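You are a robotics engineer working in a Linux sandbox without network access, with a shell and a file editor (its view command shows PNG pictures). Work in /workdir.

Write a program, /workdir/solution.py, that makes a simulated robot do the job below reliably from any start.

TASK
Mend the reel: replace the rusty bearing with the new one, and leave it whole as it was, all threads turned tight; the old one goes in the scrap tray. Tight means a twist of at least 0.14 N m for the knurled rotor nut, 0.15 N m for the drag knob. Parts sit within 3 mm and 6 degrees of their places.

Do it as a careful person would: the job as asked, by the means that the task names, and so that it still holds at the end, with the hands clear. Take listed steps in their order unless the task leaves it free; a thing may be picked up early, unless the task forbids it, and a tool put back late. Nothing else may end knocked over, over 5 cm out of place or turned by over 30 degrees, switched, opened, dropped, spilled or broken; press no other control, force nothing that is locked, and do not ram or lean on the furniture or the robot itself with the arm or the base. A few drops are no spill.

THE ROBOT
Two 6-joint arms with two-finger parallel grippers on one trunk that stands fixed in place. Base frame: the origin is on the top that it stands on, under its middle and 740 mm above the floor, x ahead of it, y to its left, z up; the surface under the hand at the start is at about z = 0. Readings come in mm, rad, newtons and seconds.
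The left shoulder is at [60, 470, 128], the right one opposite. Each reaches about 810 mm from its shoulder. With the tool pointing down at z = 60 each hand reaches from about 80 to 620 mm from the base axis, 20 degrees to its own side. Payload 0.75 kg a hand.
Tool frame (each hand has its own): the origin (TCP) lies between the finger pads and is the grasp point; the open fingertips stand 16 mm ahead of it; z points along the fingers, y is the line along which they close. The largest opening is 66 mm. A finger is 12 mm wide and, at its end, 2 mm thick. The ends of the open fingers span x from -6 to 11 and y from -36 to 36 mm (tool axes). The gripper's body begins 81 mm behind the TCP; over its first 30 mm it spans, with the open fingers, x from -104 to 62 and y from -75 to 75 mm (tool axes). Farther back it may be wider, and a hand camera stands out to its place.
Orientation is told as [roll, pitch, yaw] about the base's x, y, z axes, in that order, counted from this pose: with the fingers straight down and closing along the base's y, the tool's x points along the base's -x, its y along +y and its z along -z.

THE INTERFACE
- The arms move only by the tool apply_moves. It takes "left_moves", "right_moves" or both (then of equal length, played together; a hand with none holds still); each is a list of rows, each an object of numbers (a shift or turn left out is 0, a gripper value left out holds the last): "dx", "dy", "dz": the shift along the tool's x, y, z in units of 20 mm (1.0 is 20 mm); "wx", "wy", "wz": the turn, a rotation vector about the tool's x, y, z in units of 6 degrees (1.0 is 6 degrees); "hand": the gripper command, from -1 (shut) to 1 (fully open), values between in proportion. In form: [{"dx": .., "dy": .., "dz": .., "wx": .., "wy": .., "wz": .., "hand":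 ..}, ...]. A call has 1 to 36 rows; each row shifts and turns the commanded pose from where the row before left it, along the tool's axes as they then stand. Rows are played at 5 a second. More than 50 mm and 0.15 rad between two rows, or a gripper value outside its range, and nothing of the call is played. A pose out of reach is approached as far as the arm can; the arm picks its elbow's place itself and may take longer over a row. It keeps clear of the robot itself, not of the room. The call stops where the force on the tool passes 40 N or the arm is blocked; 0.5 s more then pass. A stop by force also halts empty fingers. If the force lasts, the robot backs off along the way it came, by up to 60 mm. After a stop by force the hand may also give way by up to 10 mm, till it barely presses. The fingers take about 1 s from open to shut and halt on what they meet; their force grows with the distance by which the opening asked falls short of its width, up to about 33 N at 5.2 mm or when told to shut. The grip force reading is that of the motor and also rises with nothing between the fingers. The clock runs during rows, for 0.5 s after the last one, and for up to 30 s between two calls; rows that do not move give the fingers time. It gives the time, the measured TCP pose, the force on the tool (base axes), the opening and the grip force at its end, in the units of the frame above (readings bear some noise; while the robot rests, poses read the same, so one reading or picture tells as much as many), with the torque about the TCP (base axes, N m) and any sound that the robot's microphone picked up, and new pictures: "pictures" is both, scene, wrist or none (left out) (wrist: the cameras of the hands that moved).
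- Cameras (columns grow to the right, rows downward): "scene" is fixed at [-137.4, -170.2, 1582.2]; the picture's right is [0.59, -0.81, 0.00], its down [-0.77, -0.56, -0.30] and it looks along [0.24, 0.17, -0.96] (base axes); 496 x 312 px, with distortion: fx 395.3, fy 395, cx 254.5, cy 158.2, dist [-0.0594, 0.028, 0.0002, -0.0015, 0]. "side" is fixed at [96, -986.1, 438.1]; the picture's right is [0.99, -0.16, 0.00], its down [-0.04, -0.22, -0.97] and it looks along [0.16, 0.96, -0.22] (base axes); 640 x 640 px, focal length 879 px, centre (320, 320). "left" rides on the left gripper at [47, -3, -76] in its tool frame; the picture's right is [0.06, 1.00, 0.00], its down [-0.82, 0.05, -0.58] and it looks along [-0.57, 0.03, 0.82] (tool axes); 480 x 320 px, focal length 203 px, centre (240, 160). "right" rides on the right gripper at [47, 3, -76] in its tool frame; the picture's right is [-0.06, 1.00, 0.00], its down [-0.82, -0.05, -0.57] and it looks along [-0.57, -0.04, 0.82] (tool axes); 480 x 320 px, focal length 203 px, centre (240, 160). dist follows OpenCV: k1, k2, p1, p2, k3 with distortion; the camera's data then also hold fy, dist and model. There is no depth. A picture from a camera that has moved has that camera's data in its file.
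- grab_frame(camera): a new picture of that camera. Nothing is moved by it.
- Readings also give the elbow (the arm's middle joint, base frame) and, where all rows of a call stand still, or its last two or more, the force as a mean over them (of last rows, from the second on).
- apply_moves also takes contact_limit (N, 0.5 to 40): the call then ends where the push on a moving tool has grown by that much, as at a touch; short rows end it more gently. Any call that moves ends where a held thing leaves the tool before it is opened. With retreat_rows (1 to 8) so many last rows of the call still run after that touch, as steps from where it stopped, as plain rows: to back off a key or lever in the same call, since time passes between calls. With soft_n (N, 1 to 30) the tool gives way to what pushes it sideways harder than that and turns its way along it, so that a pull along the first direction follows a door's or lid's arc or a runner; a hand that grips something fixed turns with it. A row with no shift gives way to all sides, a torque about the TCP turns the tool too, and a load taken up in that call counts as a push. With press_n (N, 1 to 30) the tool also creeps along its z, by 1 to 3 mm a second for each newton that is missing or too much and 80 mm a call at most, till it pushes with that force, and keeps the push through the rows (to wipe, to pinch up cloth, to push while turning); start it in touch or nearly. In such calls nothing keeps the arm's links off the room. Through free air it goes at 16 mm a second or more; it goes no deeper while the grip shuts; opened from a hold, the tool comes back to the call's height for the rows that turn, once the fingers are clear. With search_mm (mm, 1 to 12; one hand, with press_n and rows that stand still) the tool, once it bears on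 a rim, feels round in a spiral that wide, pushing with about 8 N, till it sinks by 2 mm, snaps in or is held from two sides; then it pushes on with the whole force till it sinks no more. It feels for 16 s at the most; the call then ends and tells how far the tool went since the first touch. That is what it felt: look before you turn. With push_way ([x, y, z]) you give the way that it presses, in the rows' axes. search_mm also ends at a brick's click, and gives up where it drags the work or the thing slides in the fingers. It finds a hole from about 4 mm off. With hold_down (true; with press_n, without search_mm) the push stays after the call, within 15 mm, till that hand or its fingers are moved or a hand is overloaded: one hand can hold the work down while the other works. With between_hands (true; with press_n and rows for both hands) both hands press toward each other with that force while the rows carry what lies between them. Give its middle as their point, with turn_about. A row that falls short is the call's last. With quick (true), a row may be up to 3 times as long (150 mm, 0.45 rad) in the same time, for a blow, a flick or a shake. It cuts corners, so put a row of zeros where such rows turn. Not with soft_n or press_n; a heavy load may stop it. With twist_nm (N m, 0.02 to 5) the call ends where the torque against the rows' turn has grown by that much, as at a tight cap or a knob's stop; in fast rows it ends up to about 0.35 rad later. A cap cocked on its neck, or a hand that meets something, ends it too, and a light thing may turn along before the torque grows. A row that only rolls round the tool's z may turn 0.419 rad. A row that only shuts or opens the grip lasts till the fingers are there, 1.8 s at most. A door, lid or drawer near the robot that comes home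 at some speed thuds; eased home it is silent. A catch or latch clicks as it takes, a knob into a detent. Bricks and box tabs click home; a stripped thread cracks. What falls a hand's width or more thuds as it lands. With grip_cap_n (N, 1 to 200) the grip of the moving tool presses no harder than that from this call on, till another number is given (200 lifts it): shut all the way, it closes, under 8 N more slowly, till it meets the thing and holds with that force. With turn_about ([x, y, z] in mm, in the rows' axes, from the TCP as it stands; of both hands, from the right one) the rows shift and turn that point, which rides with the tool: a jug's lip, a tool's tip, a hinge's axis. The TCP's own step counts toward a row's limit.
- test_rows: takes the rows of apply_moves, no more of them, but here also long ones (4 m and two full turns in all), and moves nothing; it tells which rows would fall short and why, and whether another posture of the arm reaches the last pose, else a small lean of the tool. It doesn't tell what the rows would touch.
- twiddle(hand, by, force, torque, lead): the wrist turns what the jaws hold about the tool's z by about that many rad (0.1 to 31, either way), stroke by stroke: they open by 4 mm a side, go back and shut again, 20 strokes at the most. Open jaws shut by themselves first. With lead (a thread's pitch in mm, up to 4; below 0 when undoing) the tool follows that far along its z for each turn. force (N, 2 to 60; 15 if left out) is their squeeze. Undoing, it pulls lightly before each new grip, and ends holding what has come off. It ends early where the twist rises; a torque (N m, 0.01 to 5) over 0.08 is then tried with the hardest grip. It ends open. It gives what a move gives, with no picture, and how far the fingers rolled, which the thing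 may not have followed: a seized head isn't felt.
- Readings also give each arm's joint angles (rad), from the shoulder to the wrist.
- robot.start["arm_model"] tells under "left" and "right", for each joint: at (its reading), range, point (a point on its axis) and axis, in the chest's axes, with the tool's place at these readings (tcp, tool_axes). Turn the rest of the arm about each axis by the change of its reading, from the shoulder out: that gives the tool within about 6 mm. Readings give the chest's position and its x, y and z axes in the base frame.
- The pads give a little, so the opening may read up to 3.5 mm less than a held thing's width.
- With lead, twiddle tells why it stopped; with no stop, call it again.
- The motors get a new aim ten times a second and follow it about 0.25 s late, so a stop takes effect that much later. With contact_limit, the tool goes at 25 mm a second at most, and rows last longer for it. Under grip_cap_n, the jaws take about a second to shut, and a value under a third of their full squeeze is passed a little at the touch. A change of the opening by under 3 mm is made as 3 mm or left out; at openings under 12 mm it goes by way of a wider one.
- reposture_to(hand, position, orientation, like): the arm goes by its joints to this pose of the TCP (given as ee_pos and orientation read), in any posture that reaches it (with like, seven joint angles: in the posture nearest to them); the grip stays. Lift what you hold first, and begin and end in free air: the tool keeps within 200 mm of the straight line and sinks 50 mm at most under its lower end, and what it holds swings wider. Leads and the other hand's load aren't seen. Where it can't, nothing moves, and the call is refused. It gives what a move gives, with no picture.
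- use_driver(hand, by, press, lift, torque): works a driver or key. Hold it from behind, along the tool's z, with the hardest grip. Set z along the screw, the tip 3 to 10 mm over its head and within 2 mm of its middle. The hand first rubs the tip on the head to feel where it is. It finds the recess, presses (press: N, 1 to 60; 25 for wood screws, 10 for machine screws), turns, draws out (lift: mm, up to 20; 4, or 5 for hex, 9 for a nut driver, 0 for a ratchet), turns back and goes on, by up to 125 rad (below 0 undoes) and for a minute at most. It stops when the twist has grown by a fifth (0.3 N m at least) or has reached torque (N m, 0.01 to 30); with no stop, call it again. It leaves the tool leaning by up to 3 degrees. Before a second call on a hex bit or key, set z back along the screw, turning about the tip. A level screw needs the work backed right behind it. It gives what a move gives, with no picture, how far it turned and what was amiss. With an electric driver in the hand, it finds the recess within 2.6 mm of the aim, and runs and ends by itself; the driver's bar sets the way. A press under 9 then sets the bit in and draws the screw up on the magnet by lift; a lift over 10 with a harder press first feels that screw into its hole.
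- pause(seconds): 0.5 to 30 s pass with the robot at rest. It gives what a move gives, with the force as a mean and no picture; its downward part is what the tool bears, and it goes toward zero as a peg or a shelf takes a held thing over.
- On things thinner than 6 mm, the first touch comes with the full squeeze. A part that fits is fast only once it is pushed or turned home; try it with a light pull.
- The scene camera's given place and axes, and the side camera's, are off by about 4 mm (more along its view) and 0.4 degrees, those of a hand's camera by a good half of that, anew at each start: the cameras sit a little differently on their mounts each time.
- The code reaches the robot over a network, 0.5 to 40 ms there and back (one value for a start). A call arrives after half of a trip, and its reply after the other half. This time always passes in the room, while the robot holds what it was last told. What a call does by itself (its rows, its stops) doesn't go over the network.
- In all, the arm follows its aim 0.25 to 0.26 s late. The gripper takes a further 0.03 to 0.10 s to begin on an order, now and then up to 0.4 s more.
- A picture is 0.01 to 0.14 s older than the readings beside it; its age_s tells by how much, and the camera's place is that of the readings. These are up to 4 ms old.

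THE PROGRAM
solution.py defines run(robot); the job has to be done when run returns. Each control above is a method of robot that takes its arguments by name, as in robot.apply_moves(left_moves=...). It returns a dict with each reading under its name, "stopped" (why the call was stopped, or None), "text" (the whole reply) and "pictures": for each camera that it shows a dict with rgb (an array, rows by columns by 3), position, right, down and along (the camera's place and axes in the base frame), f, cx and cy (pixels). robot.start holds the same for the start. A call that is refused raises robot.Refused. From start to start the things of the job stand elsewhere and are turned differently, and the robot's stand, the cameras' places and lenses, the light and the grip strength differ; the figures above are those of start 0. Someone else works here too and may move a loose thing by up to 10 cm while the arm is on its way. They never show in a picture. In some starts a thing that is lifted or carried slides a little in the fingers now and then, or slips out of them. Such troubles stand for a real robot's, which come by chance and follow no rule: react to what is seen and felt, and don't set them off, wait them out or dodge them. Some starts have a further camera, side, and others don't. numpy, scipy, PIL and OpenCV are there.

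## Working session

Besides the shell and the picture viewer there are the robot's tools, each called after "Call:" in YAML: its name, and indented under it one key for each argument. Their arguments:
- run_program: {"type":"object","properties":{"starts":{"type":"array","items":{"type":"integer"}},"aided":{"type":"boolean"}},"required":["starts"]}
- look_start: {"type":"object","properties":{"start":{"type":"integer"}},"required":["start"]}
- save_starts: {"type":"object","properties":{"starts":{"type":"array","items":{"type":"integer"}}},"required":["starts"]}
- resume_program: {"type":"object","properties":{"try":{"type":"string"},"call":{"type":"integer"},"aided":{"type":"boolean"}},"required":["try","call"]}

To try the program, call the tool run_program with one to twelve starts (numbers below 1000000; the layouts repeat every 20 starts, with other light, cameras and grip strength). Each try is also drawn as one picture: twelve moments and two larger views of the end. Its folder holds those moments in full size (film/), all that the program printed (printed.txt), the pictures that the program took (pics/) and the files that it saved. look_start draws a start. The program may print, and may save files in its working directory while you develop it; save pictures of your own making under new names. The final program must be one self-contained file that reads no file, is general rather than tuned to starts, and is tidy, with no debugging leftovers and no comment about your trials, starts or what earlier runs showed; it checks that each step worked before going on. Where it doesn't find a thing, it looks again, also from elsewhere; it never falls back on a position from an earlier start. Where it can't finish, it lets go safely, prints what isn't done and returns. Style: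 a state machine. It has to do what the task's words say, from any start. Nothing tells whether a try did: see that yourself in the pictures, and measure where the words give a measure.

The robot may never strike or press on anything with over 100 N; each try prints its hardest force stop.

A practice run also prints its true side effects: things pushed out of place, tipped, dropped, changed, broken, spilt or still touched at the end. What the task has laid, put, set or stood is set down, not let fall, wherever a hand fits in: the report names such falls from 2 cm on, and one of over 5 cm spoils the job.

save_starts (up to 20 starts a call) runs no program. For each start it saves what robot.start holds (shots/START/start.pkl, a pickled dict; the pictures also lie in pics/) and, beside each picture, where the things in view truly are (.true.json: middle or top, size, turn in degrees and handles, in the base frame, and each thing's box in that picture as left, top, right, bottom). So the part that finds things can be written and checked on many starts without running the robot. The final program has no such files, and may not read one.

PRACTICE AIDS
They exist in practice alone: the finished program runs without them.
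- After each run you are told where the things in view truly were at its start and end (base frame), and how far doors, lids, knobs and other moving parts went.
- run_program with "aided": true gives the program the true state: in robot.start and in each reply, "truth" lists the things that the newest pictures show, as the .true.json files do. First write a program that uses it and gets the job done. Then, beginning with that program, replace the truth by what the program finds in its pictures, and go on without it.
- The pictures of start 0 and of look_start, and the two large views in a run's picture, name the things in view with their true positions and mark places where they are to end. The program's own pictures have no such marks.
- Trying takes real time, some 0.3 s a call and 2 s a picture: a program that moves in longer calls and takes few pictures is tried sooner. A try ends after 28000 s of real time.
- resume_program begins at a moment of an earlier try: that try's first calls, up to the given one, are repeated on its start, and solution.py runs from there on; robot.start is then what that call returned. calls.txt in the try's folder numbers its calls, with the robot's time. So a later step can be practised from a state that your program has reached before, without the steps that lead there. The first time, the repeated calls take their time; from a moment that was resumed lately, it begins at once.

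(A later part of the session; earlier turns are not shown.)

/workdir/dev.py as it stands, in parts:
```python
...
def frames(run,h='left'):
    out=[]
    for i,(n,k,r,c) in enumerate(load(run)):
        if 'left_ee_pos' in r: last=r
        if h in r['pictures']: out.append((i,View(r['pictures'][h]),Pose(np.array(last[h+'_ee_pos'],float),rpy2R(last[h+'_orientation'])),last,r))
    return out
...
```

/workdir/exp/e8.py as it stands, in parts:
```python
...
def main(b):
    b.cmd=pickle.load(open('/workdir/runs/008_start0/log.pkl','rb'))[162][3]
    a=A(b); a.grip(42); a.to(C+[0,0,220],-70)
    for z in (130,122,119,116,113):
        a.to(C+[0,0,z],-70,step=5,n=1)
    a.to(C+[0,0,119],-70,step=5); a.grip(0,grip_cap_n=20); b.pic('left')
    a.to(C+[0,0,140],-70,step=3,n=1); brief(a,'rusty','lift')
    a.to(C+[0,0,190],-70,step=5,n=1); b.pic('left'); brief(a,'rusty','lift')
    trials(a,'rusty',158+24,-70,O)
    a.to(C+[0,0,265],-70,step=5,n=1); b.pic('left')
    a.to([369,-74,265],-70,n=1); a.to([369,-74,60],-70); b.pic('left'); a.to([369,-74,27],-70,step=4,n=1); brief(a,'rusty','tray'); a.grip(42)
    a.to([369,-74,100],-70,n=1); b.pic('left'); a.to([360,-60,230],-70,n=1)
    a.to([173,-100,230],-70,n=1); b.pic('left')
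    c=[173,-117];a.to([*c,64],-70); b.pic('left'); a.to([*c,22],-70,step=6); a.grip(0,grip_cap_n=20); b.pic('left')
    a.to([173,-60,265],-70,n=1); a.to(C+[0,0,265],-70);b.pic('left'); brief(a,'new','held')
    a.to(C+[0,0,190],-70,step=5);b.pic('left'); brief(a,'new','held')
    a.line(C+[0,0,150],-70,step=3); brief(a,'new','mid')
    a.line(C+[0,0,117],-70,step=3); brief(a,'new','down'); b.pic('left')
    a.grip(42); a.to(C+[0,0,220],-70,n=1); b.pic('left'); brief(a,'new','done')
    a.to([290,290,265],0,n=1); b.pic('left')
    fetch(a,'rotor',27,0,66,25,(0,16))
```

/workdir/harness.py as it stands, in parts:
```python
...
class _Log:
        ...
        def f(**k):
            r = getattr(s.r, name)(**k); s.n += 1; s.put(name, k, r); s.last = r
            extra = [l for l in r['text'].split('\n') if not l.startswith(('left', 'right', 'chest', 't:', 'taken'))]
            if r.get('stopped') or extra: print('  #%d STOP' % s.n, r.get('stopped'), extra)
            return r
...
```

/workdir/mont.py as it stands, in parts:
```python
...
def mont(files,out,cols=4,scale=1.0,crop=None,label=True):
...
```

```bash
cd /workdir; cat src/00_head.py src/10_view.py
```

```text
"""Replaces the rusty bearing of a spinning reel and puts the reel together again.

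Lengths are in mm, angles in rad, forces in N. Poses are in the base frame.
"""
import itertools
from dataclasses import dataclass, field

import cv2
import numpy as np
from scipy.spatial.transform import Rotation

DEG = np.pi / 180
UP = np.array([0.0, 0.0, 1.0])
TOOL_DOWN = np.diag([-1.0, 1.0, -1.0])


class Trouble(Exception):
    """A step did not work."""


# ---------------------------------------------------------------- geometry

def vec(*values):
    return np.array(values, float)


def norm(v):
    return np.linalg.norm(v, axis=-1)


def rot(v):
    return cv2.Rodrigues(np.asarray(v, float))[0]


def rotvec(matrix):
    return Rotation.from_matrix(matrix).as_rotvec()


def skew(v):
    return np.cross(np.eye(3), v)


def wrap(angle):
    return (angle + np.pi) % (2 * np.pi) - np.pi


def spread(*sigmas):
    return np.diag(np.square(sigmas))


@dataclass
class Pose:
    p: np.ndarray
    R: np.ndarray = field(default_factory=lambda: np.eye(3))

    def __matmul__(self, other):
        return Pose(self.p + self.R @ other.p, self.R @ other.R)

    def inverse(self):
        return Pose(-self.p @ self.R, self.R.T)

    def apply(self, points):
        return points @ self.R.T + self.p

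    def local(self, points):
        return (points - self.p) @ self.R

    def moved(self, twist):
        """Shifted by twist[:3] and turned about its own origin by twist[3:], in outer axes."""
        return Pose(self.p + twist[:3], rot(twist[3:]) @ self.R)

    def minus(self, other):
        return np.r_[self.p - other.p, rotvec(self.R @ other.R.T)]


def upright(x, y, z=0.0, yaw=0.0):
    return Pose(vec(x, y, z), rot(UP * yaw))


def tool_pose(position, yaw, lean=0.0):
    """Fingers down; a lean above 0 tips the hand's body away from where its camera looks."""
    return Pose(np.array(position, float), rot(UP * yaw) @ rot([0, -lean, 0]) @ TOOL_DOWN)


# ---------------------------------------------------------------- pictures and outline fitting

class View:
    """A picture with the pose and the lens of its camera."""

    DIRECTIONS = 8

    def __init__(self, picture):
        self.rgb = np.asarray(picture["rgb"], np.float32)
        axes = np.array([picture["right"], picture["down"], picture["along"]], float).T
        self.pose = Pose(np.array(picture["position"], float), Rotation.from_matrix(axes).as_matrix())
        self.focal = vec(picture["f"], picture.get("fy", picture["f"]))
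        self.centre = vec(picture["cx"], picture["cy"]) - 0.5
        self.dist = picture.get("dist")
        self.size = vec(*self.rgb.shape[1::-1])
        self.blind = np.zeros(self.rgb.shape[:2], np.uint8)
        self.channels, self.gaps = {}, {}

    def project(self, points):
        q = self.pose.local(points)
        xy = q[..., :2] / np.maximum(q[..., 2:], 1.0)
        if self.dist is not None:
            k1, k2, p1, p2, k3 = self.dist
            x, y = np.moveaxis(np.clip(xy, -1.5, 1.5), -1, 0)
            r = x * x + y * y
            gain = 1 + r * (k1 + r * (k2 + r * k3))
            xy = np.stack([x * gain + 2 * p1 * x * y + p2 * (r + 2 * x * x),
                           y * gain + 2 * p2 * x * y + p1 * (r + 2 * y * y)], -1)
        return xy * self.focal + self.centre

    def on_level(self, pixels, z):
        """Where the rays through these pixels meet the level plane at height z."""
        xy = (np.reshape(pixels, (-1, 2)) - self.centre) / self.focal
        if self.dist is not None:
            xy = cv2.undistortPoints(xy[:, None], np.eye(3), np.array(self.dist, float))[:, 0]
        rays = np.c_[xy, np.ones(len(xy))] @ self.pose.R.T
        return self.pose.p + rays * (z - self.pose.p[2]) / np.minimum(rays[:, 2:], -1e-3)

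    def read(self, image, pixels, outside=0):
        u = np.rint(np.clip(pixels, -1, 1e4)).astype(int)
        inside = ((u >= 0) & (u < self.size)).all(-1)
        u = u * inside[..., None]
        return np.where(inside, image[u[..., 1], u[..., 0]], outside)

    def sees(self, pixels):
        return ((pixels > 2) & (pixels < self.size - 3)).all(-1) & (self.read(self.blind, pixels) == 0)

    def channel(self, name):
        """The colour picture, or a map that is high on things of one hue."""
        if name not in self.channels:
            red, green, blue = np.moveaxis(self.rgb, -1, 0)
            level = cv2.GaussianBlur(self.rgb.mean(2), (0, 0), 4) + 20
            hues = {"green": green - red, "red": red - 1.8 * green, "blue": blue - red}
            image = self.rgb if name == "any" else hues[name][..., None]
            self.channels[name] = image * (100 / level)[..., None]
        return self.channels[name]

    def gap_maps(self, name):
        """For each edge direction, the distance to the nearest such edge."""
        if name not in self.gaps:
            image = cv2.GaussianBlur(self.channel(name), (0, 0), 0.8)
            image = image.reshape(*self.blind.shape, -1)
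            dx, dy = (cv2.Sobel(image, cv2.CV_32F, *d).reshape(image.shape) for d in ((1, 0), (0, 1)))
            best = np.argmax(dx * dx + dy * dy, 2)[..., None]
            dx, dy = (np.take_along_axis(d, best, 2)[..., 0] for d in (dx, dy))
            edges = cv2.Canny(dx.astype(np.int16), dy.astype(np.int16), 25, 50, L2gradient=True) > 0
            angle = np.arctan2(dy, dx)
            maps = []
            for k in range(self.DIRECTIONS):
                near = abs(wrap(2 * angle - k * 2 * np.pi / self.DIRECTIONS)) < 40 * DEG
                maps.append(cv2.distanceTransform(np.uint8(~(edges & near)), cv2.DIST_L2, 3))
            self.gaps[name] = np.minimum(maps, 20)
        return self.gaps[name]

    def edge_offsets(self, name, pixels, normals, reach):
        """How far along each normal the likeliest edge lies; nan where there is none."""
        steps = np.arange(-reach - 1, reach + 1.01, 0.5)
        line = pixels[:, None] + normals[:, None] * steps[:, None]
        across = (normals[:, ::-1] * [1, -1])[:, None]
        profile = sum(cv2.remap(self.channel(name), np.float32(line + k * across), None, cv2.INTER_CUBIC,
                                borderMode=cv2.BORDER_REPLICATE) for k in (-1, 0, 1)) / 3
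        slope = profile[:, 2:] - profile[:, :-2]
        slope = norm(slope) if name == "any" else -slope
        before, peak, after = slope[:, :-2], slope[:, 1:-1], slope[:, 2:]
        steps = steps[2:-2]
        merit = np.where((peak >= before) & (peak >= after) & (peak > 6),
                         np.sqrt(abs(peak)) * np.exp(-(steps / reach) ** 2), 0)
        at = np.arange(len(pixels)), merit.argmax(1)
        bend = np.minimum(before[at] - 2 * peak[at] + after[at], -1e-6)
        return np.where(merit[at] > 0, steps[at[1]] + 0.25 * (before[at] - after[at]) / bend, np.nan)


@dataclass
class Outline:
    """Points on a thing's edges, each with the edge's way (anticlockwise from above) and its channel."""
    points: np.ndarray
    ways: np.ndarray
    kinds: np.ndarray

    def __add__(self, other):
        return Outline(np.r_[self.points, other.points], np.r_[self.ways, other.ways],
                       np.r_[self.kinds, other.kinds])

    def __getitem__(self, which):
        return Outline(self.points[which], self.ways[which], self.kinds[which])


def ring(radius, z, count=48, centre=(0, 0), kind="any"):
    angle = np.arange(count) * 2 * np.pi / count
    out = np.c_[np.cos(angle), np.sin(angle), 0 * angle]
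    return Outline(vec(*centre, z) + radius * out, np.cross(UP, out), np.full(count, kind))


def edge(a, b, count, kind="any"):
    a, b = np.array(a, float), np.array(b, float)
    share = (np.arange(count)[:, None] + 0.5) / count
    return Outline(a + share * (b - a), np.tile((b - a) / norm(b - a), (count, 1)), np.full(count, kind))


def hidden(eye, points, cylinders):
    """Which points lie behind upright cylinders (x, y, radius, bottom, top), seen from eye."""
    ray = eye - points
    flat = np.square(ray[:, :2]).sum(1) + 1e-9
    result = np.zeros(len(points), bool)
    for x, y, radius, bottom, top in cylinders:
        start = points[:, :2] - (x, y)
        half = (start * ray[:, :2]).sum(1)
        root = np.sqrt(np.maximum(half ** 2 - flat * (np.square(start).sum(1) - radius ** 2), 0))
        low, high = np.sort((vec(bottom, top)[:, None] - points[:, 2]) / (ray[:, 2] + 1e-9), 0)
        inside = np.minimum((root - half) / flat, high) - np.maximum(np.maximum((-root - half) / flat, low), 0)
        result |= inside * norm(ray) > 2.5
    return result


@dataclass
class Fit:
    pose: Pose
    support: float      # share of the outline in view that lies on edges
    count: int          # points that lie on edges
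    weight: np.ndarray  # what the picture alone tells about the pose: information matrix ...
    pull: np.ndarray    # ... and information vector, about pose
    merit: float


def outline_in_view(view, outline, pose):
    points = pose.apply(outline.points)
    pixels = view.project(points)
    ways = view.project(points + 0.1 * outline.ways @ pose.R.T) - pixels
    return points, pixels, ways[:, ::-1] * [-1, 1] / (norm(ways)[:, None] + 1e-12)


def refine(view, shape, guess, cov, pose, reaches=(4, 3, 2, 2)):
    """Pulls the outline shape(eye) onto the picture's edges, held by the guess and its covariance."""
    prior = np.linalg.inv(cov)
    outline = shape(pose.local(view.pose.p))
    for reach in reaches:
        points, pixels, normals = outline_in_view(view, outline, pose)
        seen = view.sees(pixels)
        offsets = np.full(len(pixels), np.nan)
        for kind in set(outline.kinds[seen]):
            which = seen & (outline.kinds == kind)
            offsets[which] = view.edge_offsets(kind, pixels[which], normals[which], reach)
        found = ~np.isnan(offsets)
        slope = np.stack([((view.project(points + 0.1 * axis) - pixels) * normals).sum(1) / 0.1
                          for axis in np.eye(3)], 1)
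        jacobian = np.c_[slope, np.cross(points - pose.p, slope)][found]
        offsets, step = offsets[found], np.zeros(6)
        for width in (reach, reach / 2, reach / 4, reach / 4):
            trust = 1 / (1 + ((offsets - jacobian @ step) / width) ** 2) ** 2 / EDGE_NOISE ** 2
            weight = jacobian.T * trust @ jacobian
            step = np.linalg.solve(weight + prior, jacobian.T @ (trust * offsets) + prior @ guess.minus(pose))
        pose = pose.moved(step)
        offsets = offsets - jacobian @ step
    count = int((abs(offsets) < 0.7).sum())
    away = pose.minus(guess)
    merit = np.exp(-(offsets / 0.7) ** 2).sum() - 0.3 * seen.sum() - 0.5 * away @ prior @ away
    return Fit(pose, count / max(seen.sum(), 1), count, weight, jacobian.T @ (trust * offsets), merit)


def fit(view, shape, guess, cov, samples=1500, rivals=6):
    """The pose near the guess at which the outline matches the picture best."""
    outline = shape(guess.local(view.pose.p))
    draws = np.random.default_rng(0).standard_normal((samples, 6)) * 1.3
    draws[0] = 0
    twists = draws @ np.linalg.cholesky(cov).T
    points, _, normals = outline_in_view(view, outline, guess)
    turns = Rotation.from_rotvec(twists[:, 3:]).as_matrix()
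    pixels = view.project((points - guess.p) @ turns.transpose(0, 2, 1) + (guess.p + twists[:, :3])[:, None])
    bins = np.rint(np.arctan2(normals[:, 1], normals[:, 0]) / np.pi * View.DIRECTIONS).astype(int) % View.DIRECTIONS
    gaps = np.zeros(pixels.shape[:2])
    for kind, k in set(zip(outline.kinds, bins)):
        which = (outline.kinds == kind) & (bins == k)
        gaps[:, which] = view.read(view.gap_maps(kind)[k], pixels[:, which])
    score = np.where(view.sees(pixels), 1 / (1 + (gaps / 2.5) ** 2), 0.3).sum(1) - 0.2 * np.square(draws).sum(1)
    fits = []
    for _ in range(rivals):
        best = score.argmax()
        if score[best] == -np.inf:
            break
        fits.append(refine(view, shape, guess, cov, guess.moved(twists[best])))
        score[norm(pixels - pixels[best]).mean(1) < 2] = -np.inf
    return max(fits, key=lambda f: f.merit)


EDGE_NOISE = 0.7
```

```bash
cd /workdir; cat src/20_hand.py src/30_kin.py src/35_cal.py src/40_arm.py
```

```text
# ---------------------------------------------------------------- the hand in its own picture

def finger_outline(width):
    """The edges that a hand's camera sees of its two fingers, in the tool frame."""
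    def finger(side):
        y = side * (width / 2 - 0.1)
        return (edge((-2.2, y + side * 0.2, 14), (-17.9, y + side * 4.6, -29), 16)
                + edge((0, y, 16), (6.7, y, 16), 10)
                + edge((8.4, y + side * 2.55, 15), (12.6, y + side * 11.85, -6), 16))
    return finger(-1) + finger(1)


def blind_fingers(view, tool, width):
    """Marks the part of the picture that the fingers cover."""
    for side in (-1, 1):
        corners = vec((8.7, -0.5, 16.5), (-2, -0.5, 16.5), (-36, 8.5, -72), (-20, 90, -60), (22, 90, -40), (22, 30, -40))
        corners[:, 1] = side * (corners[:, 1] + width / 2)
        cv2.fillPoly(view.blind, [np.int32(np.rint(view.project(tool.apply(corners))))], 1)
    view.blind = cv2.dilate(view.blind, np.ones((3, 3), np.uint8))


# ---------------------------------------------------------------- kinematics

class Linkage:
    """An arm's six joints: waist, shoulder, elbow, forearm roll, wrist pitch and wrist roll."""

    AXES = np.eye(3)[[2, 1, 1, 2, 1, 2]]

    def __init__(self, model, chest):
        used = [i for i, (low, high) in enumerate(model["range"]) if high > low]
        axes, points, angles = (np.array(model[key], float)[used] for key in ("axis", "point", "at"))
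        straight, places = Pose(np.array(chest, float)), []
        for axis, point, angle in zip(axes, points, angles):
            places.append(straight.apply(point))
            back = rot(-angle * axis / norm(axis))
            straight = straight @ Pose(point - back @ point, back)
        self.shoulder = places[1]
        self.upper = (places[2] - places[1]) * [1, 0, 1]
        self.fore = norm(places[4] - places[2])
        self.hand = norm(straight.apply(np.array(model["tcp"], float)) - places[4])
        self.low, self.high = np.array(model["range"], float)[used].T

    def forward(self, joints):
        """The tool's pose, and its twist for a turn of each joint."""
        pose, axes, points = Pose(self.shoulder), [], []
        links = (0 * UP, self.upper, 0 * UP, self.fore * UP, 0 * UP, self.hand * UP)
        for axis, angle, link in zip(self.AXES, joints, links):
            axes.append(pose.R @ axis)
            points.append(pose.p)
            turn = rot(axis * angle)
            pose = pose @ Pose(turn @ link, turn)
        return pose, np.c_[np.cross(axes, pose.p - points), axes].T

    def inverse(self, position, axes):
        """Joint angles (elbow up), elbow and wrist for tool poses; out of reach the arm is stretched."""
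        wrist = position - self.hand * axes[..., 2]
        x, y, z = np.moveaxis(wrist - self.shoulder, -1, 0)
        out, upper = np.hypot(x, y), norm(self.upper)
        far = np.clip(np.hypot(out, z), 10, upper + self.fore - 1e-6)
        waist = np.arctan2(y, x)
        rise = np.arctan2(out, z) - np.arccos((upper ** 2 + far ** 2 - self.fore ** 2) / (2 * upper * far))
        slope = rise + np.pi - np.arccos((upper ** 2 + self.fore ** 2 - far ** 2) / (2 * upper * self.fore))
        shoulder = rise - np.arctan2(self.upper[0], self.upper[2])
        forearm = Rotation.from_euler("ZY", np.stack([waist, slope], -1)).as_matrix()
        m = np.swapaxes(forearm, -1, -2) @ axes
        joints = np.stack([waist, shoulder, slope - shoulder, np.arctan2(m[..., 1, 2], m[..., 0, 2]),
                           np.arccos(np.clip(m[..., 2, 2], -1, 1)), np.arctan2(m[..., 2, 1], -m[..., 2, 0])], -1)
        return joints, wrist - self.fore * forearm[..., 2], wrist

    def joints(self, pose):
        return self.inverse(pose.p, pose.R)[0]


class Calibration:
    """A Kalman filter for what the readings do not tell: the true poses of a tool and of its camera.

    The state holds the camera's seat (6), the joints' offsets (6), the sag of shoulder and elbow (2),
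    a shift of the whole arm (3) and a slow drift of that shift over the table (9).
    """

    STRAY = spread(0.3, 0.3, 0.3, 0.1 * DEG, 0.1 * DEG, 0.1 * DEG)

    def __init__(self, linkage, mount):
        self.linkage, self.mount = linkage, mount
        self.middle = vec(250, 0.25 * linkage.shoulder[1], 200)
        self.cov = spread(2, 2, 3, *[0.25 * DEG] * 3, *vec(1.2, 0.8, 0.8, 2.5, 1.5, 3, 0.5, 0.5) * DEG,
                          10, 10, 10, *[0.7] * 9)
        self.state = np.zeros(len(self.cov))
        shift = self.effect(tool_pose(self.middle, 0))[:3]
        self.cov = np.linalg.inv(np.linalg.inv(self.cov) + shift.T @ np.linalg.inv(spread(7, 7, 4)) @ shift)

    def effect(self, read):
        """The tool's twist for a change of each state."""
        jacobian = self.linkage.forward(self.linkage.joints(read))[1]
        shift = np.eye(6, 3)
        return np.hstack([np.zeros((6, 6)), jacobian, jacobian[:, 1:3] * jacobian[2, 1:3] / 400, shift,
                          np.kron((read.p - self.middle) / 200, shift)])

    def tool(self, read):
        return read.moved(self.effect(read) @ self.state)

    def reading(self, tool):
        """The pose that is read when the tool truly stands at this one."""
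        read = tool
        for _ in range(3):
            read = tool.moved(-self.effect(read) @ self.state)
        return read

    def camera(self, read):
        return self.tool(read) @ Pose(np.zeros(3)).moved(self.state[:6]) @ self.mount

    def sway(self, read, thing, held):
        """How a thing seems to move in the picture for a change of each state, and the scatter of that."""
        tool = self.tool(read)
        lever = np.eye(6)
        lever[:3, 3:] = -skew(thing.p - tool.p)
        effect = self.effect(read) * (not held)
        effect[:, :6] = np.kron(np.eye(2), tool.R)
        return -lever @ effect, lever @ self.STRAY @ lever.T

    def doubt(self, read, thing, held=False):
        """The covariance of where a thing at a known pose seems to be."""
        sway, stray = self.sway(read, thing, held)
        return sway @ self.cov @ sway.T + 4 * stray

    def learn(self, read, view, found, thing=None):
        """Takes in a fit of a fixed thing whose pose is known, or else of the fingers."""
        relative = view.pose.inverse() @ found.pose
        before, prior = self.state, np.linalg.inv(self.cov)
        for _ in range(3):
            known = thing or self.tool(read)
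            sway, stray = self.sway(read, known, thing is None)
            damping = np.linalg.inv(np.eye(6) + found.weight @ stray)
            pull = damping @ (found.weight @ (self.camera(read) @ relative).minus(known) + found.pull)
            self.cov = np.linalg.inv(prior + sway.T @ damping @ found.weight @ sway)
            self.state = self.state + self.cov @ (sway.T @ pull + prior @ (before - self.state))


# ---------------------------------------------------------------- moving an arm

def station_poses(stations):
    """Tool positions and axes for stations: rows of x, y, z, yaw and lean."""
    stations = np.asarray(stations, float)
    axes = Rotation.from_euler("ZY", stations[..., 3:] * [1, -1]).as_matrix() @ TOOL_DOWN
    return stations[..., :3], axes


def raised(station, by):
    return station + vec(0, 0, by, 0, 0)


def at_height(station, z):
    return raised(station, z - station[2])


class Play:
    """How far each joint's aim must lead it before it moves: sag plus or minus friction, learnt on the go."""

    def __init__(self):
        self.values = vec((0, 2.5), (-9, 16), (-1, 9), (0, 2), (1, 5), (0, 4)) / 1000
        self.drift = np.square(vec(0.5, 4, 2.5, 0.5, 1, 1) / 1000)[:, None, None] * np.diag([1, 0.4])
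        self.noise = np.square(vec(0.7, 1.5, 1.5, 1.5, 3, 2) / 1000)
        self.cov = 2 * self.drift

    def lead(self, ways):
        return self.values[:, 0] + ways * self.values[:, 1]

    def forget(self, share):
        self.cov = self.cov + share * self.drift

    def learn(self, ways, leads):
        for j in np.flatnonzero(ways):
            row = vec(1, ways[j])
            gain = self.cov[j] @ row / (row @ self.cov[j] @ row + self.noise[j])
            self.values[j] += gain * np.clip(leads[j] - row @ self.values[j], -0.015, 0.015)
            self.cov[j] -= np.outer(gain, row @ self.cov[j])


class Arm:
    """Moves one hand between stations, in true coordinates, making up for the joints' friction."""

    STILL = vec(0.7, 1.5, 1.5, 3, 3, 5) / 1000

    def __init__(self, robot, side, readings):
        self.robot, self.side, self.readings = robot, side, readings
        self.linkage = Linkage(readings["arm_model"][side], readings["chest position"])
        self.calibration = Calibration(self.linkage, self.read.inverse() @ View(readings["pictures"][side]).pose)
        self.play = Play()
        self.aim = self.read

    def value(self, name):
        return self.readings[f"{self.side}_{name}"]

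    @property
    def read(self):
        turn = Rotation.from_euler("xyz", self.value("orientation")).as_matrix()
        return Pose(vec(*self.value("ee_pos")), turn @ TOOL_DOWN)

    @property
    def tool(self):
        return self.calibration.tool(self.read)

    @property
    def width(self):
        return self.value("width")

    @property
    def station(self):
        tool, joints = self.tool, self.linkage.joints(self.read)
        rough = joints[0] - joints[5]
        yaw = rough + wrap(np.arctan2(-tool.R[0, 1], tool.R[1, 1]) - rough)
        return np.r_[tool.p, yaw, np.arctan2(tool.R[2, 0] * -1, -tool.R[2, 2])]

    def send(self, rows, **options):
        """Plays rows; tells why they were stopped, if they were."""
        for first in range(0, len(rows), 36):
            self.readings = self.robot.apply_moves(**{f"{self.side}_moves": rows[first:first + 36]}, **options)
            if self.readings["stopped"]:
                self.aim = self.read
                self.play.forget(3)
                return self.readings["stopped"]
        return None

    def rows_to(self, aim):
        twist = (self.aim.inverse() @ aim).minus(Pose(np.zeros(3)))
        count = int(max(norm(twist[:3]) / 48, norm(twist[3:]) / 0.145)) + 1
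        self.aim = aim
        turn = twist[3:] / count
        return [dict(zip(("dx", "dy", "dz", "wx", "wy", "wz"),
                         np.r_[twist[:3] @ rot(turn * i) / count / 20, turn / (6 * DEG)].tolist()))
                for i in range(count)]

    def glide(self, *targets, step=30.0, free=True, slack=0.0):
        """Goes straight from station to station, easing in at the last.

        free: nothing is touched. The wrist, which moves in jerks, stays still while it is off by less than slack.
        """
        here, path = self.station, []
        start = here
        for target in targets:
            count = int(max(norm(target[:3] - here[:3]) / step, abs(target[3:] - here[3:]).max() / 0.11)) + 1
            shares = np.arange(1, count + 1.0)
            if target is targets[-1] and count > 1:
                shares = np.r_[shares[:-1], count - vec(0.5, 0.2, 0)]
            path += [here + (target - here) * share / count for share in shares]
            here = target
        passed = self.linkage.joints(self.read)
        aim, ways, rows = self.linkage.joints(self.aim), np.zeros(6), []
        for station in path:
            joints = self.linkage.joints(self.calibration.reading(Pose(*station_poses(station))))
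            off = joints[3:] - passed[3:]
            if abs(off).max() < slack:
                levers = self.linkage.forward(joints)[1][:3]
                joints = np.r_[joints[:3] + np.linalg.solve(levers[:, :3], levers[:, 3:] @ off), passed[3:]]
                aim[3:] = (joints + self.play.lead(0))[3:]
            moves = abs(joints - passed) > self.STILL
            ways = np.where(moves, np.sign(joints - passed), ways)
            passed = np.where(moves, joints, passed)
            aim = np.where(ways != 0, joints + self.play.lead(ways), aim)
            rows += self.rows_to(self.linkage.forward(aim)[0])
        stop = self.send(rows)
        self.play.forget(norm(here[:3] - start[:3]) / 100)
        if free and not stop:
            self.play.learn(ways, aim - self.linkage.joints(self.read))
        return stop

    def settle(self, target, within=0.5, step=30.0):
        """Goes to a station and corrects till the hand stands there."""
        for attempt in range(5):
            stop = self.glide(target, step=step, slack=0.02 * bool(attempt))
            miss = self.station - target
            if stop or norm(miss[:2]) < within and abs(miss[2]) < 2 * within:
                break
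        return stop

    def roll(self, angle, step=0.4, **options):
        """Turns the hand about its own axis, anticlockwise from above."""
        count = int(abs(angle) / step) + 1
        self.aim = self.aim @ Pose(np.zeros(3), rot(-angle * UP))
        return self.send([{"wz": -angle / count / (6 * DEG)}] * count, **options)

    def grip(self, width, force=200):
        return self.send([{"hand": float(np.clip(width / 33 - 1, -1, 1))}], grip_cap_n=force)

    def look(self):
        """A picture from the hand's camera, with its true pose; the fingers are marked blind."""
        self.send([{"dz": 0.0}], pictures="wrist")
        view = View(self.readings["pictures"][self.side])
        view.pose = self.calibration.camera(self.read)
        return view
```

```bash
cd /workdir; cat build.py harness.py dev.py sheet.py c5.py c6.py exp/f1.py
```

```text
import glob,sys
s=''.join(open(f).read() for f in sorted(glob.glob('/workdir/src/*.py')))
for a in sys.argv[1:]: s+=open(a).read() if a.endswith('.py') else '\n'+a+'\n'
open('/workdir/solution.py','w').write(s); compile(s,'solution.py','exec'); print(len(s.split('\n')),'lines')


# ================================================================ development harness
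import pickle as _pk, sys as _sys, types as _types, os as _os, time as _time
np.set_printoptions(precision=1, suppress=True, linewidth=200)
class _Log:
    def __init__(s, r, n=0):
        s.r = r; s.start = r.start; s.Refused = r.Refused; s.n = n; s.f = open('log.pk', 'wb'); s.put('start', {}, r.start); s.last = r.start
    def put(s, name, k, r):
        r = dict(r); r['pictures'] = {c: dict(p, rgb=cv2.imencode('.png', p['rgb'])[1]) for c, p in r.get('pictures', {}).items()}
        _pk.dump((s.n, name, k, r), s.f); s.f.flush()
    def __getattr__(s, name):
        def f(**k):
            r = getattr(s.r, name)(**k); s.n += 1; s.put(name, k, r); s.last = r
            extra = [l for l in r['text'].split('\n') if not l.startswith(('left', 'right', 'chest', 't:', 'taken'))]
            if r.get('stopped') or extra: print('  #%d STOP' % s.n, r.get('stopped'), extra)
            return r
        return f
import glob,pickle,sys,time
for f in sorted(glob.glob('/workdir/src/*.py')): exec(compile(open(f).read(),f,'exec'))
from mont import mont
np.set_printoptions(precision=2,suppress=True,linewidth=200)
def load(r): return pickle.load(open(f'/workdir/runs/{r}/log.pkl','rb'))
def rpy2R(o): return Rotation.from_euler('xyz',o).as_matrix()@TOOL_DOWN
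def frames(run,h='left'):
    out=[]
    for i,(n,k,r,c) in enumerate(load(run)):
        if 'left_ee_pos' in r: last=r
        if h in r['pictures']: out.append((i,View(r['pictures'][h]),Pose(np.array(last[h+'_ee_pos'],float),rpy2R(last[h+'_orientation'])),last,r))
    return out
def draw(v,sets,scale=2,crop=None,text=''):
    im=cv2.resize(np.uint8(v.rgb[...,::-1]),None,fx=scale,fy=scale,interpolation=cv2.INTER_CUBIC)
    for P,col in zip(sets,((0,255,255),(255,0,255),(255,255,0),(0,255,0))):
        for u in P:
            if abs(u).max()<2000: cv2.circle(im,tuple(int(x) for x in np.round(((u+.5)*scale-.5)*16)),14,col,-1,cv2.LINE_AA,4)
    if crop: im=im[crop[1]*scale:crop[3]*scale,crop[0]*scale:crop[2]*scale].copy()
    cv2.putText(im,text,(4,16),0,.5,(0,255,255),1); return im
def shown(v,shape,pose):
    u=v.project(pose.apply(shape(pose.local(v.pose.p)).points)); return u[v.sees(u)]
def gn(f,z,width,n=2,eps=1e-4):
    """f(z)->(pixel residuals, prior residuals)"""
    for _ in range(n):
        r,p=f(z); r0=np.r_[r,p]; Jm=np.stack([(np.concatenate(f(z+eps*e))-r0)/eps for e in np.eye(len(z))],1); d=np.zeros(len(z))
        for k in range(6):
            w=np.r_[1/(1+((r0+Jm@d)[:len(r)]/width)**2),np.ones(len(p))]
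            H=Jm.T*w@Jm; d=-np.linalg.solve(H,Jm.T@(w*r0))
        z=z+d
    return z,f(z)[0],H
def calls(run):
    out=[]
    with open(f'/workdir/runs/{run}/log.pk','rb') as f:
        while True:
            try: out.append(pickle.load(f))
            except Exception: return out
def decoded(r):
    r=dict(r); r['pictures']={c:dict(p,rgb=cv2.imdecode(p['rgb'],1)) for c,p in r['pictures'].items()}; return r
from kin import *
from mont import mont
import sys
L=load(sys.argv[1]); ims=[]
for i,(n,k,r,c) in enumerate(L):
    if 'left_ee_pos' in r: last=r
    if 'left' in r['pictures']:
        im=r['pictures']['left']['rgb'][...,::-1].copy(); p=last['left_ee_pos']
        cv2.putText(im,'%d %s %d'%(i,np.int32(p),np.degrees(last['left_orientation'][2])),(5,20),0,.55,(0,255,255),2); ims.append(im)
a=int(sys.argv[2]); b=int(sys.argv[3]); st=int(sys.argv[4]) if len(sys.argv)>4 else 1
print(len(ims)); mont(ims[a:b:st],'v/a.jpg',4)
from dev import *
def fixture(eye):
    cs=[(-39.1,-64.3),(129.6,-64.3),(129.6,64.3),(-39.1,64.3)]
    vis=[eye[1]<-65,eye[0]>130,eye[1]>65,eye[0]<-39]
    o=ring(13.8,147.3,32,(99.8,0))
    for i in range(4):
        z=1.5 if vis[i] else 6; o=o+edge(cs[i]+(z,),cs[(i+1)%4]+(z,),30,'green')
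    for x in (-26.6,117.1):
        for y in (-51.9,51.9): o=o+ring(6.95,7.2,10,(x,y))
    return o
OCC=[(0,0,28.5,30,168),(0,0,20,184,212),(100,0,13.5,0,146)]
def shape(eye):
    o=fixture(eye)+ring(29,170,60); return o[~hidden(eye,o.points,OCC)]
def calib(k,show=False,n=99):
    F=frames(f'010_start{k}'); s=F[0][3]; C=[t for t in s['truth'] if t['name']=='drag knob'][0]['centre'];C=upright(C[0],C[1])
    cal=Calibration(Linkage(s['arm_model']['left'],s['chest position']),F[0][2].inverse()@F[0][1].pose)
    for i,v,read,last,r in F[:-3][:n]:
        w=last['left_width']; v.pose=cal.camera(read); T=cal.tool(read)
        f=fit(v,lambda e:finger_outline(w),T,cal.doubt(read,T,True),500,3); cal.learn(read,v,f)
        v.pose=cal.camera(read); blind_fingers(v,cal.tool(read),w)
        g=fit(v,shape,C,cal.doubt(read,C),3000,6); pre=cal.tool(read); cal.learn(read,v,g,C); e=cal.tool(read).minus(read); d=cal.tool(read).minus(pre)
        if show: print(i,read.p,'%.2f %.2f'%(f.support,g.support),'err',e[:3],e[3:]/DEG,'step',d[:3],d[3:]/DEG)
    return cal
if __name__=='__main__':
    for k in (0,11): calib(k,True)
from c5 import *
cal=calib(0)
P={'drag knob':([(20,0),(20,13)],[(20,0,13)],28),
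'drag pack':([(16,0),(16,11),(3.7,12)],[(16,0,11)],12),
'loaded spool':([(29,0),(29,44),(3.2,46)],[(29,0,44)],46),
'rotor nut':([(11,0),(14,36),(6.5,36)],[(11,0,20),(14,20,36)],36),
'reel rotor':([(25,29),(6.5,29),(28,24),(24,0)],[(25,20,29),(27,10,24)],60),
'rusty bearing':([(14,0),(14,16),(6.5,16),(8.5,16),(12.5,16)],[(14,0,16)],16)}
U={'drag knob':[('007',70),('007',75),('007',78),('007',80)],'drag pack':[('007',i) for i in(83,85,87,99,106,109,111)],'loaded spool':[('007',i) for i in(114,116,118,131,137,140,142)],
'rotor nut':[('008',i) for i in(89,94,99,104)],'reel rotor':[('008',i) for i in(107,109,120,134,144,147,149)],'rusty bearing':[('008',152),('008',154),('009',15),('009',72),('009',77)]}
FR={(r,f[0]):f for r in('007','008','009') for f in frames(r+'_start0')}
ims=[]
for name,(rings,body,H) in P.items():
    def mk(z):
        o=None
        for r,h in np.reshape(z,(-1,2)): x=ring(r,h,48 if r>10 else 20); o=x if o is None else o+x
        return o
    occ=[(0,0,r-.3,a,b-.3) for r,a,b in body]
    def vis(o,eye): return ~hidden(eye,o.points,occ)
    z=np.ravel(rings).astype(float); D=[]
    for key in U[name]:
        i,v,read,last,r=FR[key]; T=[t for t in r['truth'] if t['name']==name or name=='rotor nut' and 'nut' in t['name']]
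        v.pose=cal.camera(read); blind_fingers(v,cal.tool(read),last['left_width'])
        if not T: print('no truth',key); continue
        t=T[0]; c=np.array(t['centre'])-[0,0,H/2]
        if name=='reel rotor': a=np.radians(t['yaw']); c=c-16*vec(np.cos(a),np.sin(a),0)
        D.append(dict(v=v,g=Pose(c),t=t,key=key,tool=cal.tool(read)))
    cov=spread(1,1,.6,.02,.02,1e-4)
    for d in D:
        o=mk(z); d['e']=fit(d['v'],lambda e:o[vis(o,e)],d['g'],cov,500,3).pose.minus(d['g'])
    for w in (4,3,2,2):
        o=mk(z); n0=len(z)
        for d in D:
            ps=d['g'].moved(d['e']); _,u,n=outline_in_view(d['v'],o,ps); off=d['v'].edge_offsets('any',u,n,w); d['M']=(u+n*off[:,None],n,d['v'].sees(u)&~np.isnan(off)&vis(o,ps.local(d['v'].pose.p)))
        def f(x):
            p=mk(x[:n0]).points
            return np.concatenate([((d['v'].project(d['g'].moved(e).apply(p))-d['M'][0])*d['M'][1]).sum(1)[d['M'][2]] for d,e in zip(D,x[n0:].reshape(-1,6))]),np.r_[(x[:n0]-np.ravel(rings))/1.5,(x[n0:].reshape(-1,6)/np.sqrt(np.diag(cov))).ravel()]*.7
        x,r,_=gn(f,np.r_[z,np.ravel([d['e'] for d in D])],w/5); z=x[:n0]
        for d,e in zip(D,x[n0:].reshape(-1,6)): d['e']=e
    print(name,z.reshape(-1,2).round(2).tolist(),np.median(abs(r)).round(2))
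    for d in D: print('   ',d['key'],d['t']['centre'],d['t']['tilt'],d['e'][:3],d['e'][3:5]/DEG,'in tool',d['tool'].local(d['g'].p+d['e'][:3]))
    for d in D[-3::2]: o=mk(z); ims.append(draw(d['v'],[shown(d['v'],lambda e:o[vis(o,e)],d['g'].moved(d['e']))],3,(160,30,320,200),name))
mont(ims,'v/a.jpg',4)
def run(robot):
    robot=_Log(robot); a=Arm(robot,'left',robot.start); rec=[]
    g0=a.glide
    def gl(*t,**k):
        q0=a.linkage.joints(a.read); pl=a.play.learn; W=[np.zeros(6)]
        def ln(w,l): W[0]=w; pl(w,l)
        a.play.learn=ln; s=g0(*t,**k); a.play.learn=pl
        q=a.linkage.joints(a.read); rec.append(dict(t=t[-1],s=a.station,q=q,q0=q0,w=W[0],lag=a.linkage.joints(a.aim)-q,v=a.play.values.copy(),F=a.value('ft_force'))); return s
    a.glide=gl
    t=[t for t in robot.start['truth'] if t['name']=='drag knob'][0]['centre']
    rng=np.random.default_rng(1)
    for (x,y,z,zz) in ((t[0],t[1],262,240),(120,200,230,200),(120,200,60,30),(40,250,60,30),(-20,60+40,250,215)):
        h=a.station
        if norm(h[:2]-(x,y))>5: a.glide(at_height(h,max(h[2],260)),vec(x,y,260,-1,0))
        for k in range(2):
            T=vec(x,y,z,-1,0); n=len(rec); a.settle(T,.4); print('settle',T[:3],[np.round(r['s'][:3]-T[:3],1).tolist() for r in rec[n:]])
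            n=len(rec)
            for i in range(10): a.glide(at_height(T,a.station[2]-2.2),slack=.025)
            print('   dz',np.array([r['s'][2]-r['t'][2] for r in rec[n:]]),'xy',np.array([norm(r['s'][:2]-T[:2]) for r in rec[n:]]))
    a.look(); print(list(a.readings['pictures']))
    _pk.dump(rec,open('rec.pkl','wb'))
```

View /workdir/start0/pics/000_side.png

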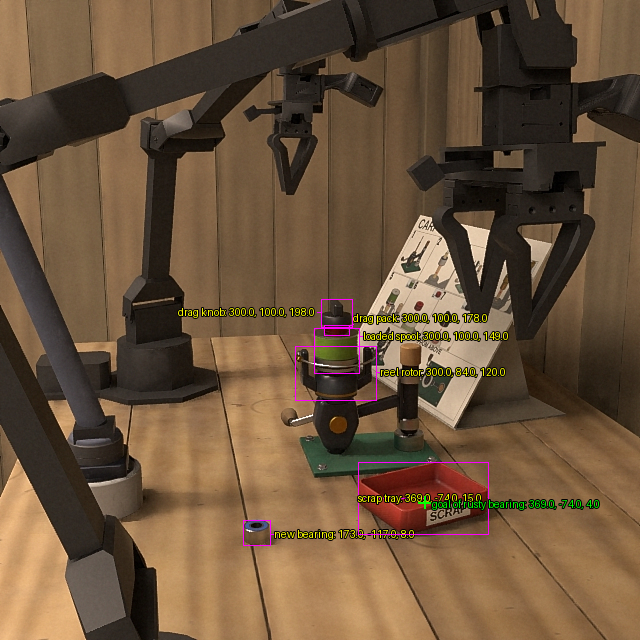

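```bash
cd /workdir; cat mont.py; ls shots/0 shots/0/pics; cat shots/0/pics/*scene.true.json | head -c 3000; python -c "
from mont import mont
import cv2,glob
ims=[cv2.imread(glob.glob(f'shots/{k}/pics/*scene.png')[0]) for k in range(20)]
for k,i in enumerate(ims): cv2.putText(i,str(k),(5,20),0,.7,(0,255,255),2)
mont(ims,'v/a.jpg',4)"
```

```text
import sys,cv2,numpy as np
def mont(files,out,cols=4,scale=1.0,crop=None,label=True):
    ims=[]
    for f in files:
        im=cv2.imread(f) if isinstance(f,str) else f
        if crop: im=im[crop[1]:crop[3],crop[0]:crop[2]]
        im=cv2.resize(im,None,fx=scale,fy=scale,interpolation=cv2.INTER_CUBIC if scale>1 else cv2.INTER_AREA)
        if label and isinstance(f,str): cv2.putText(im,f[-28:],(3,12),0,0.4,(0,255,255),1)
        ims.append(im)
    h=max(i.shape[0] for i in ims);w=max(i.shape[1] for i in ims)
    rows=(len(ims)+cols-1)//cols
    M=np.zeros((rows*h,cols*w,3),np.uint8)
    for k,i in enumerate(ims): M[k//cols*h:k//cols*h+i.shape[0],k%cols*w:k%cols*w+i.shape[1]]=i
    cv2.imwrite(out,M)
if __name__=='__main__':
    a=sys.argv
    crop=None
    if a[4].count(',')==3: crop=[int(x) for x in a[4].split(',')]; del a[4]
    mont(a[4:],a[1],int(a[2]),float(a[3]),crop)
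shots/0:
pics
start.pkl

shots/0/pics:
000_left.json
000_left.png
000_left.true.json
000_right.json
000_right.png
000_right.true.json
000_scene.json
000_scene.png
000_scene.true.json
000_side.json
000_side.png
000_side.true.json
{"time_s": 0.0, "things": [{"name": "new bearing", "centre": [173.0, -117.0, 8.0], "size": [28.0, 28.0, 16.0], "yaw": -44.0, "tilt": 0, "foot_top_z": [0.0, 16.0], "box": [289, 201, 296, 208]}, {"name": "reel rotor", "centre": [300.0, 84.0, 120.0], "size": [88.0, 104.0, 60.0], "yaw": -90.0, "tilt": 0, "foot_top_z": [90.0, 150.0], "box": [260, 129, 283, 153]}, {"name": "loaded spool", "centre": [300.0, 100.0, 149.0], "size": [58.0, 58.0, 46.0], "yaw": -90.0, "tilt": 0, "foot_top_z": [126.0, 172.0], "box": [260, 131, 276, 148]}, {"name": "drag pack", "centre": [300.0, 100.0, 178.0], "size": [32.0, 32.0, 12.0], "yaw": -90.0, "tilt": 0, "foot_top_z": [172.0, 184.0]}, {"name": "drag knob", "centre": [300.0, 100.0, 198.0], "size": [40.0, 40.0, 28.0], "yaw": -90.0, "tilt": 0, "foot_top_z": [184.0, 212.0], "box": [263, 131, 274, 141]}, {"name": "scrap tray inside", "top": [369.0, -74.0, 4.0], "size": [110.0, 90.0], "yaw": 19.0}, {"name": "scrap tray", "centre": [369.0, -74.0, 15.0], "size": [120.0, 100.0, 30.0], "yaw": 19.0, "tilt": 0, "foot_top_z": [0.0, 30.0], "box": [296, 144, 326, 177]}]}
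```

View /workdir/v/a.jpg

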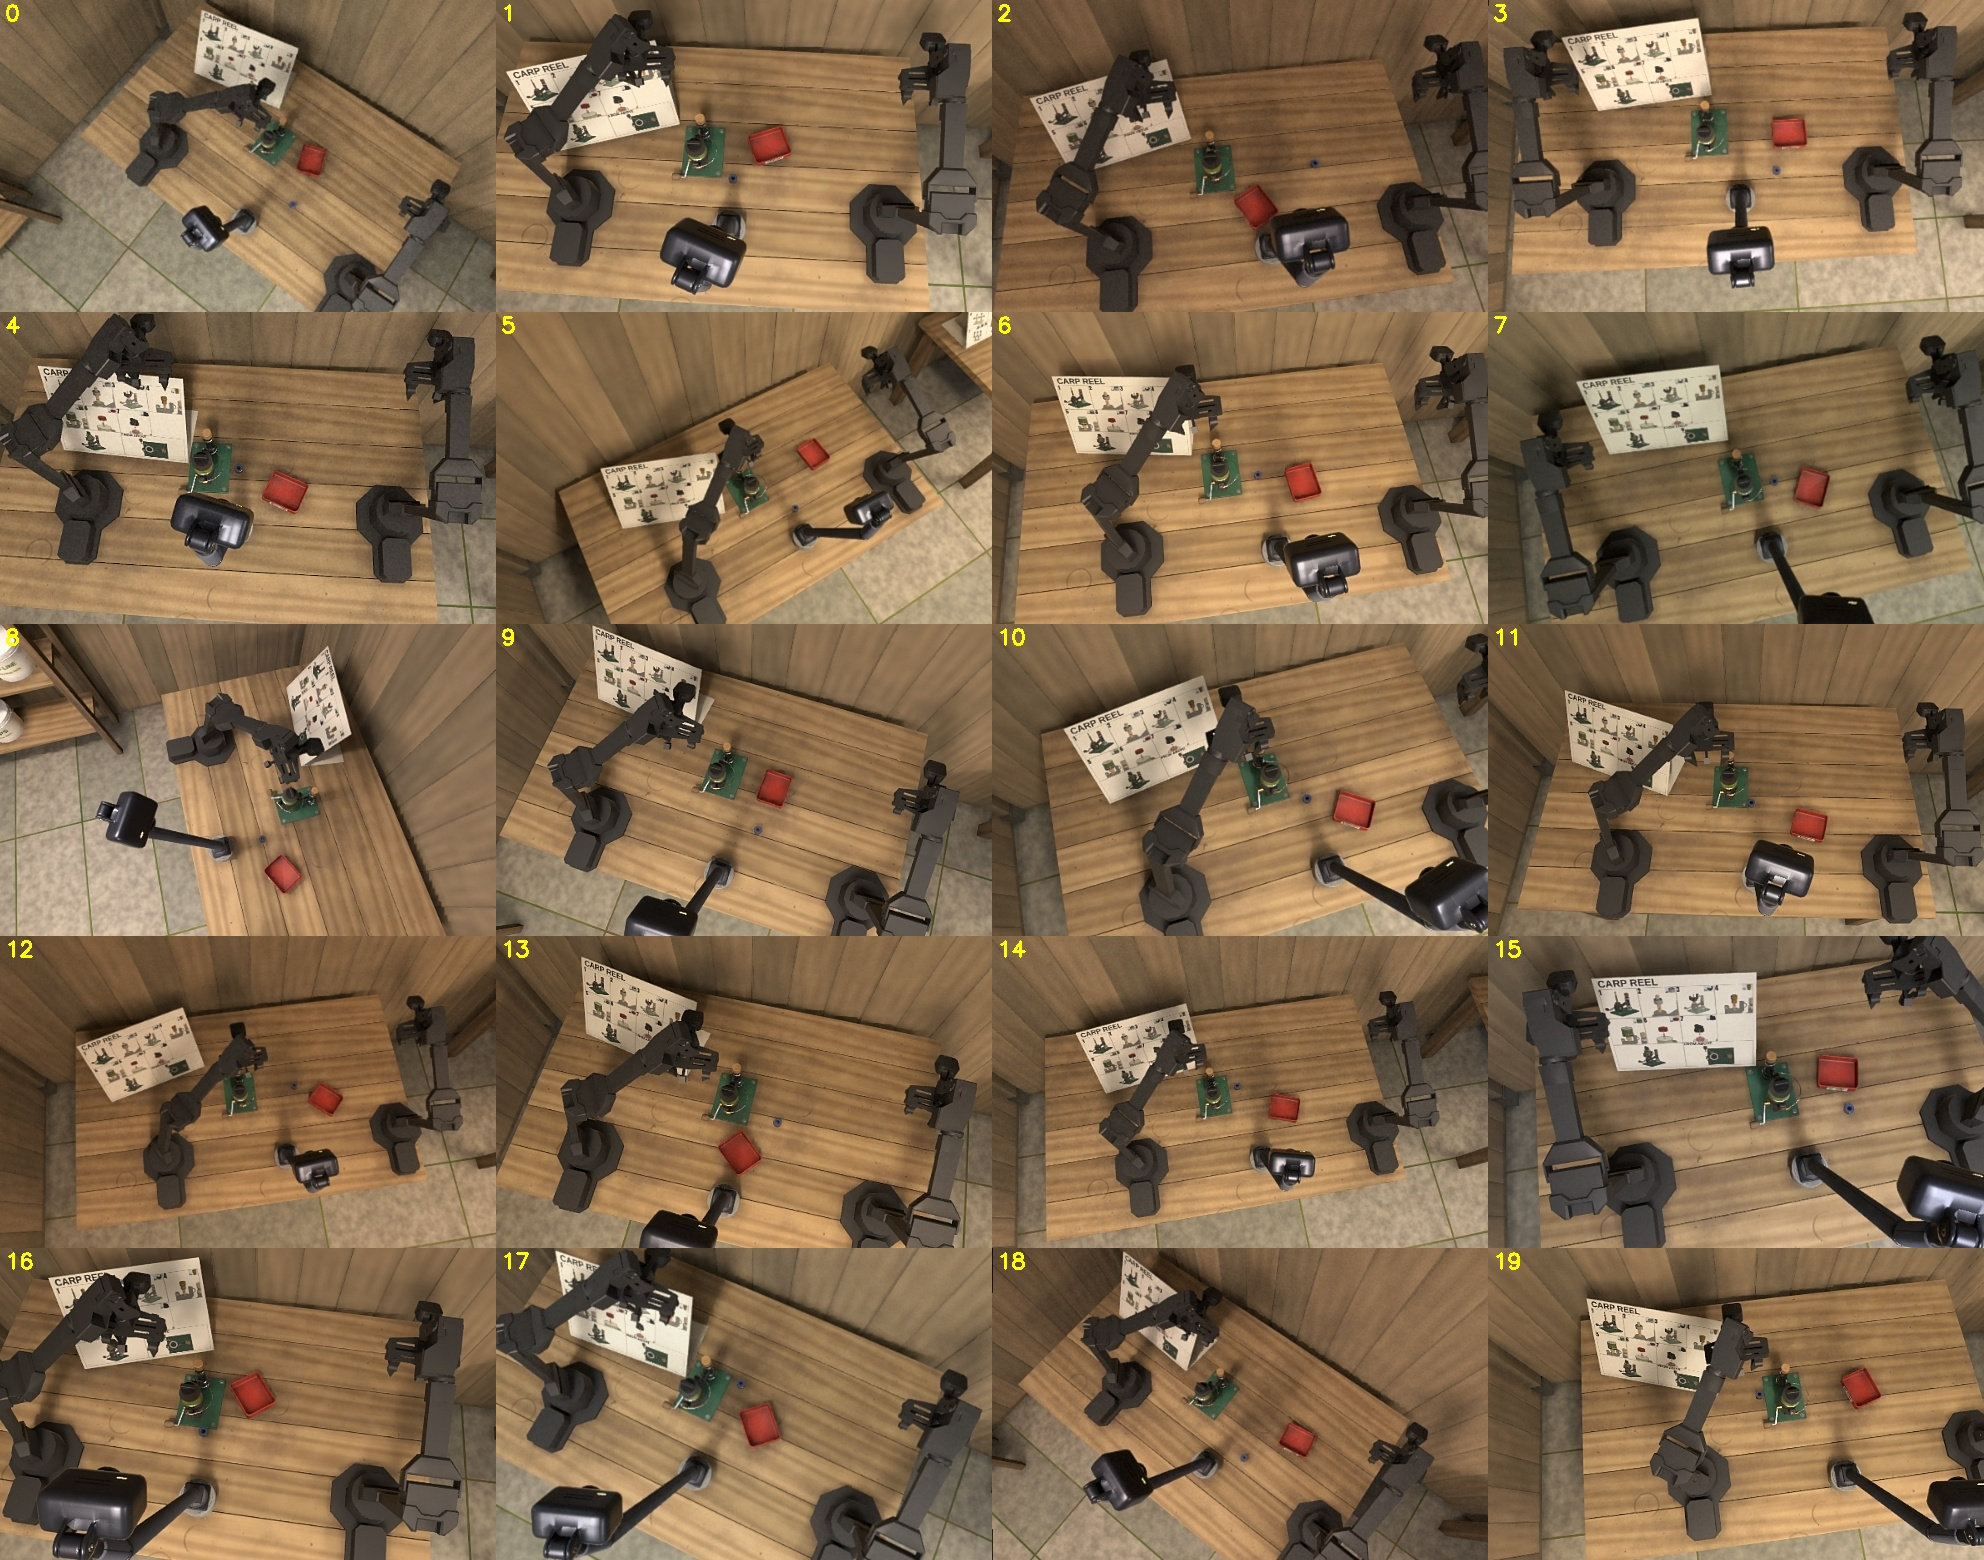

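```bash
cd /workdir; cat exp/e9.py | head -40; cat > d1.py <<'E'
from dev import *
F={f[0]:f for f in frames('008_start0')}
ims=[]
for i in (107,109,120,134,144,147,149,152):
    im=cv2.resize(np.uint8(F[i][1].rgb[...,::-1]),None,fx=1.5,fy=1.5,interpolation=cv2.INTER_CUBIC)[:400,120:600].copy()
    im=np.uint8(255*(im/255.)**.6); cv2.putText(im,'%d %s'%(i,np.int32(F[i][2].p)),(4,16),0,.5,(0,255,255),1); ims.append(im)
mont(ims,'v/a.jpg',4)
E
python d1.py
```

```text
def main(b):
    global C,ER,EP
    ER=np.eye(3);EP=np.zeros(3)
    t=[t for t in b.last['truth'] if t['name']=='drag knob'][0]; C=np.array(t['centre'])*[1,1,0]; print(C)
    a=A(b); a.ch=Chain(b.r.start,h); S=np.array([60,470,0.])
    def go(p,yaw,pic=True):
        assert np.hypot(np.linalg.norm((p-S)[:2]),p[2]+72)<585,p
        a.line(p,yaw); pic and b.pic('left')
    go(C+[0,0,300],0)
    for y in (60,0,-60,-120,-180): go(C+[0,0,290],y)
    for y in (-180,-120,-60,0,60): go(C+[0,0,245],y)
    for ang,r,z in [(0,80,320),(0,80,250),(-45,150,300),(-45,190,200),(-45,190,120),(-80,150,300),(-80,190,120),(-80,190,60),(-120,120,300),(-170,110,260),(90,60,260),(60,110,260),(30,110,290),(0,0,340)]:
        p=C+[-r*np.cos(np.radians(ang)),-r*np.sin(np.radians(ang)),z]
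        if np.hypot(np.linalg.norm((p-S)[:2]),p[2]+72)>580 or np.linalg.norm((p-S)[:2])<170 or np.linalg.norm(p[:2])<150: continue
        q=a.true()[0]
        if abs(p-q)[:2].max()>70 and q[2]<250: go(np.r_[q[:2],260],a.yaw() if a.yaw()<100 else a.yaw()-360,False)
        if abs(p-q)[:2].max()>70 and z<250: go(np.r_[p[:2],260],ang,False)
        go(p,ang)
    for w in (66,50,35,20,5):
        a.grip(w,False); b.pic('left')
```

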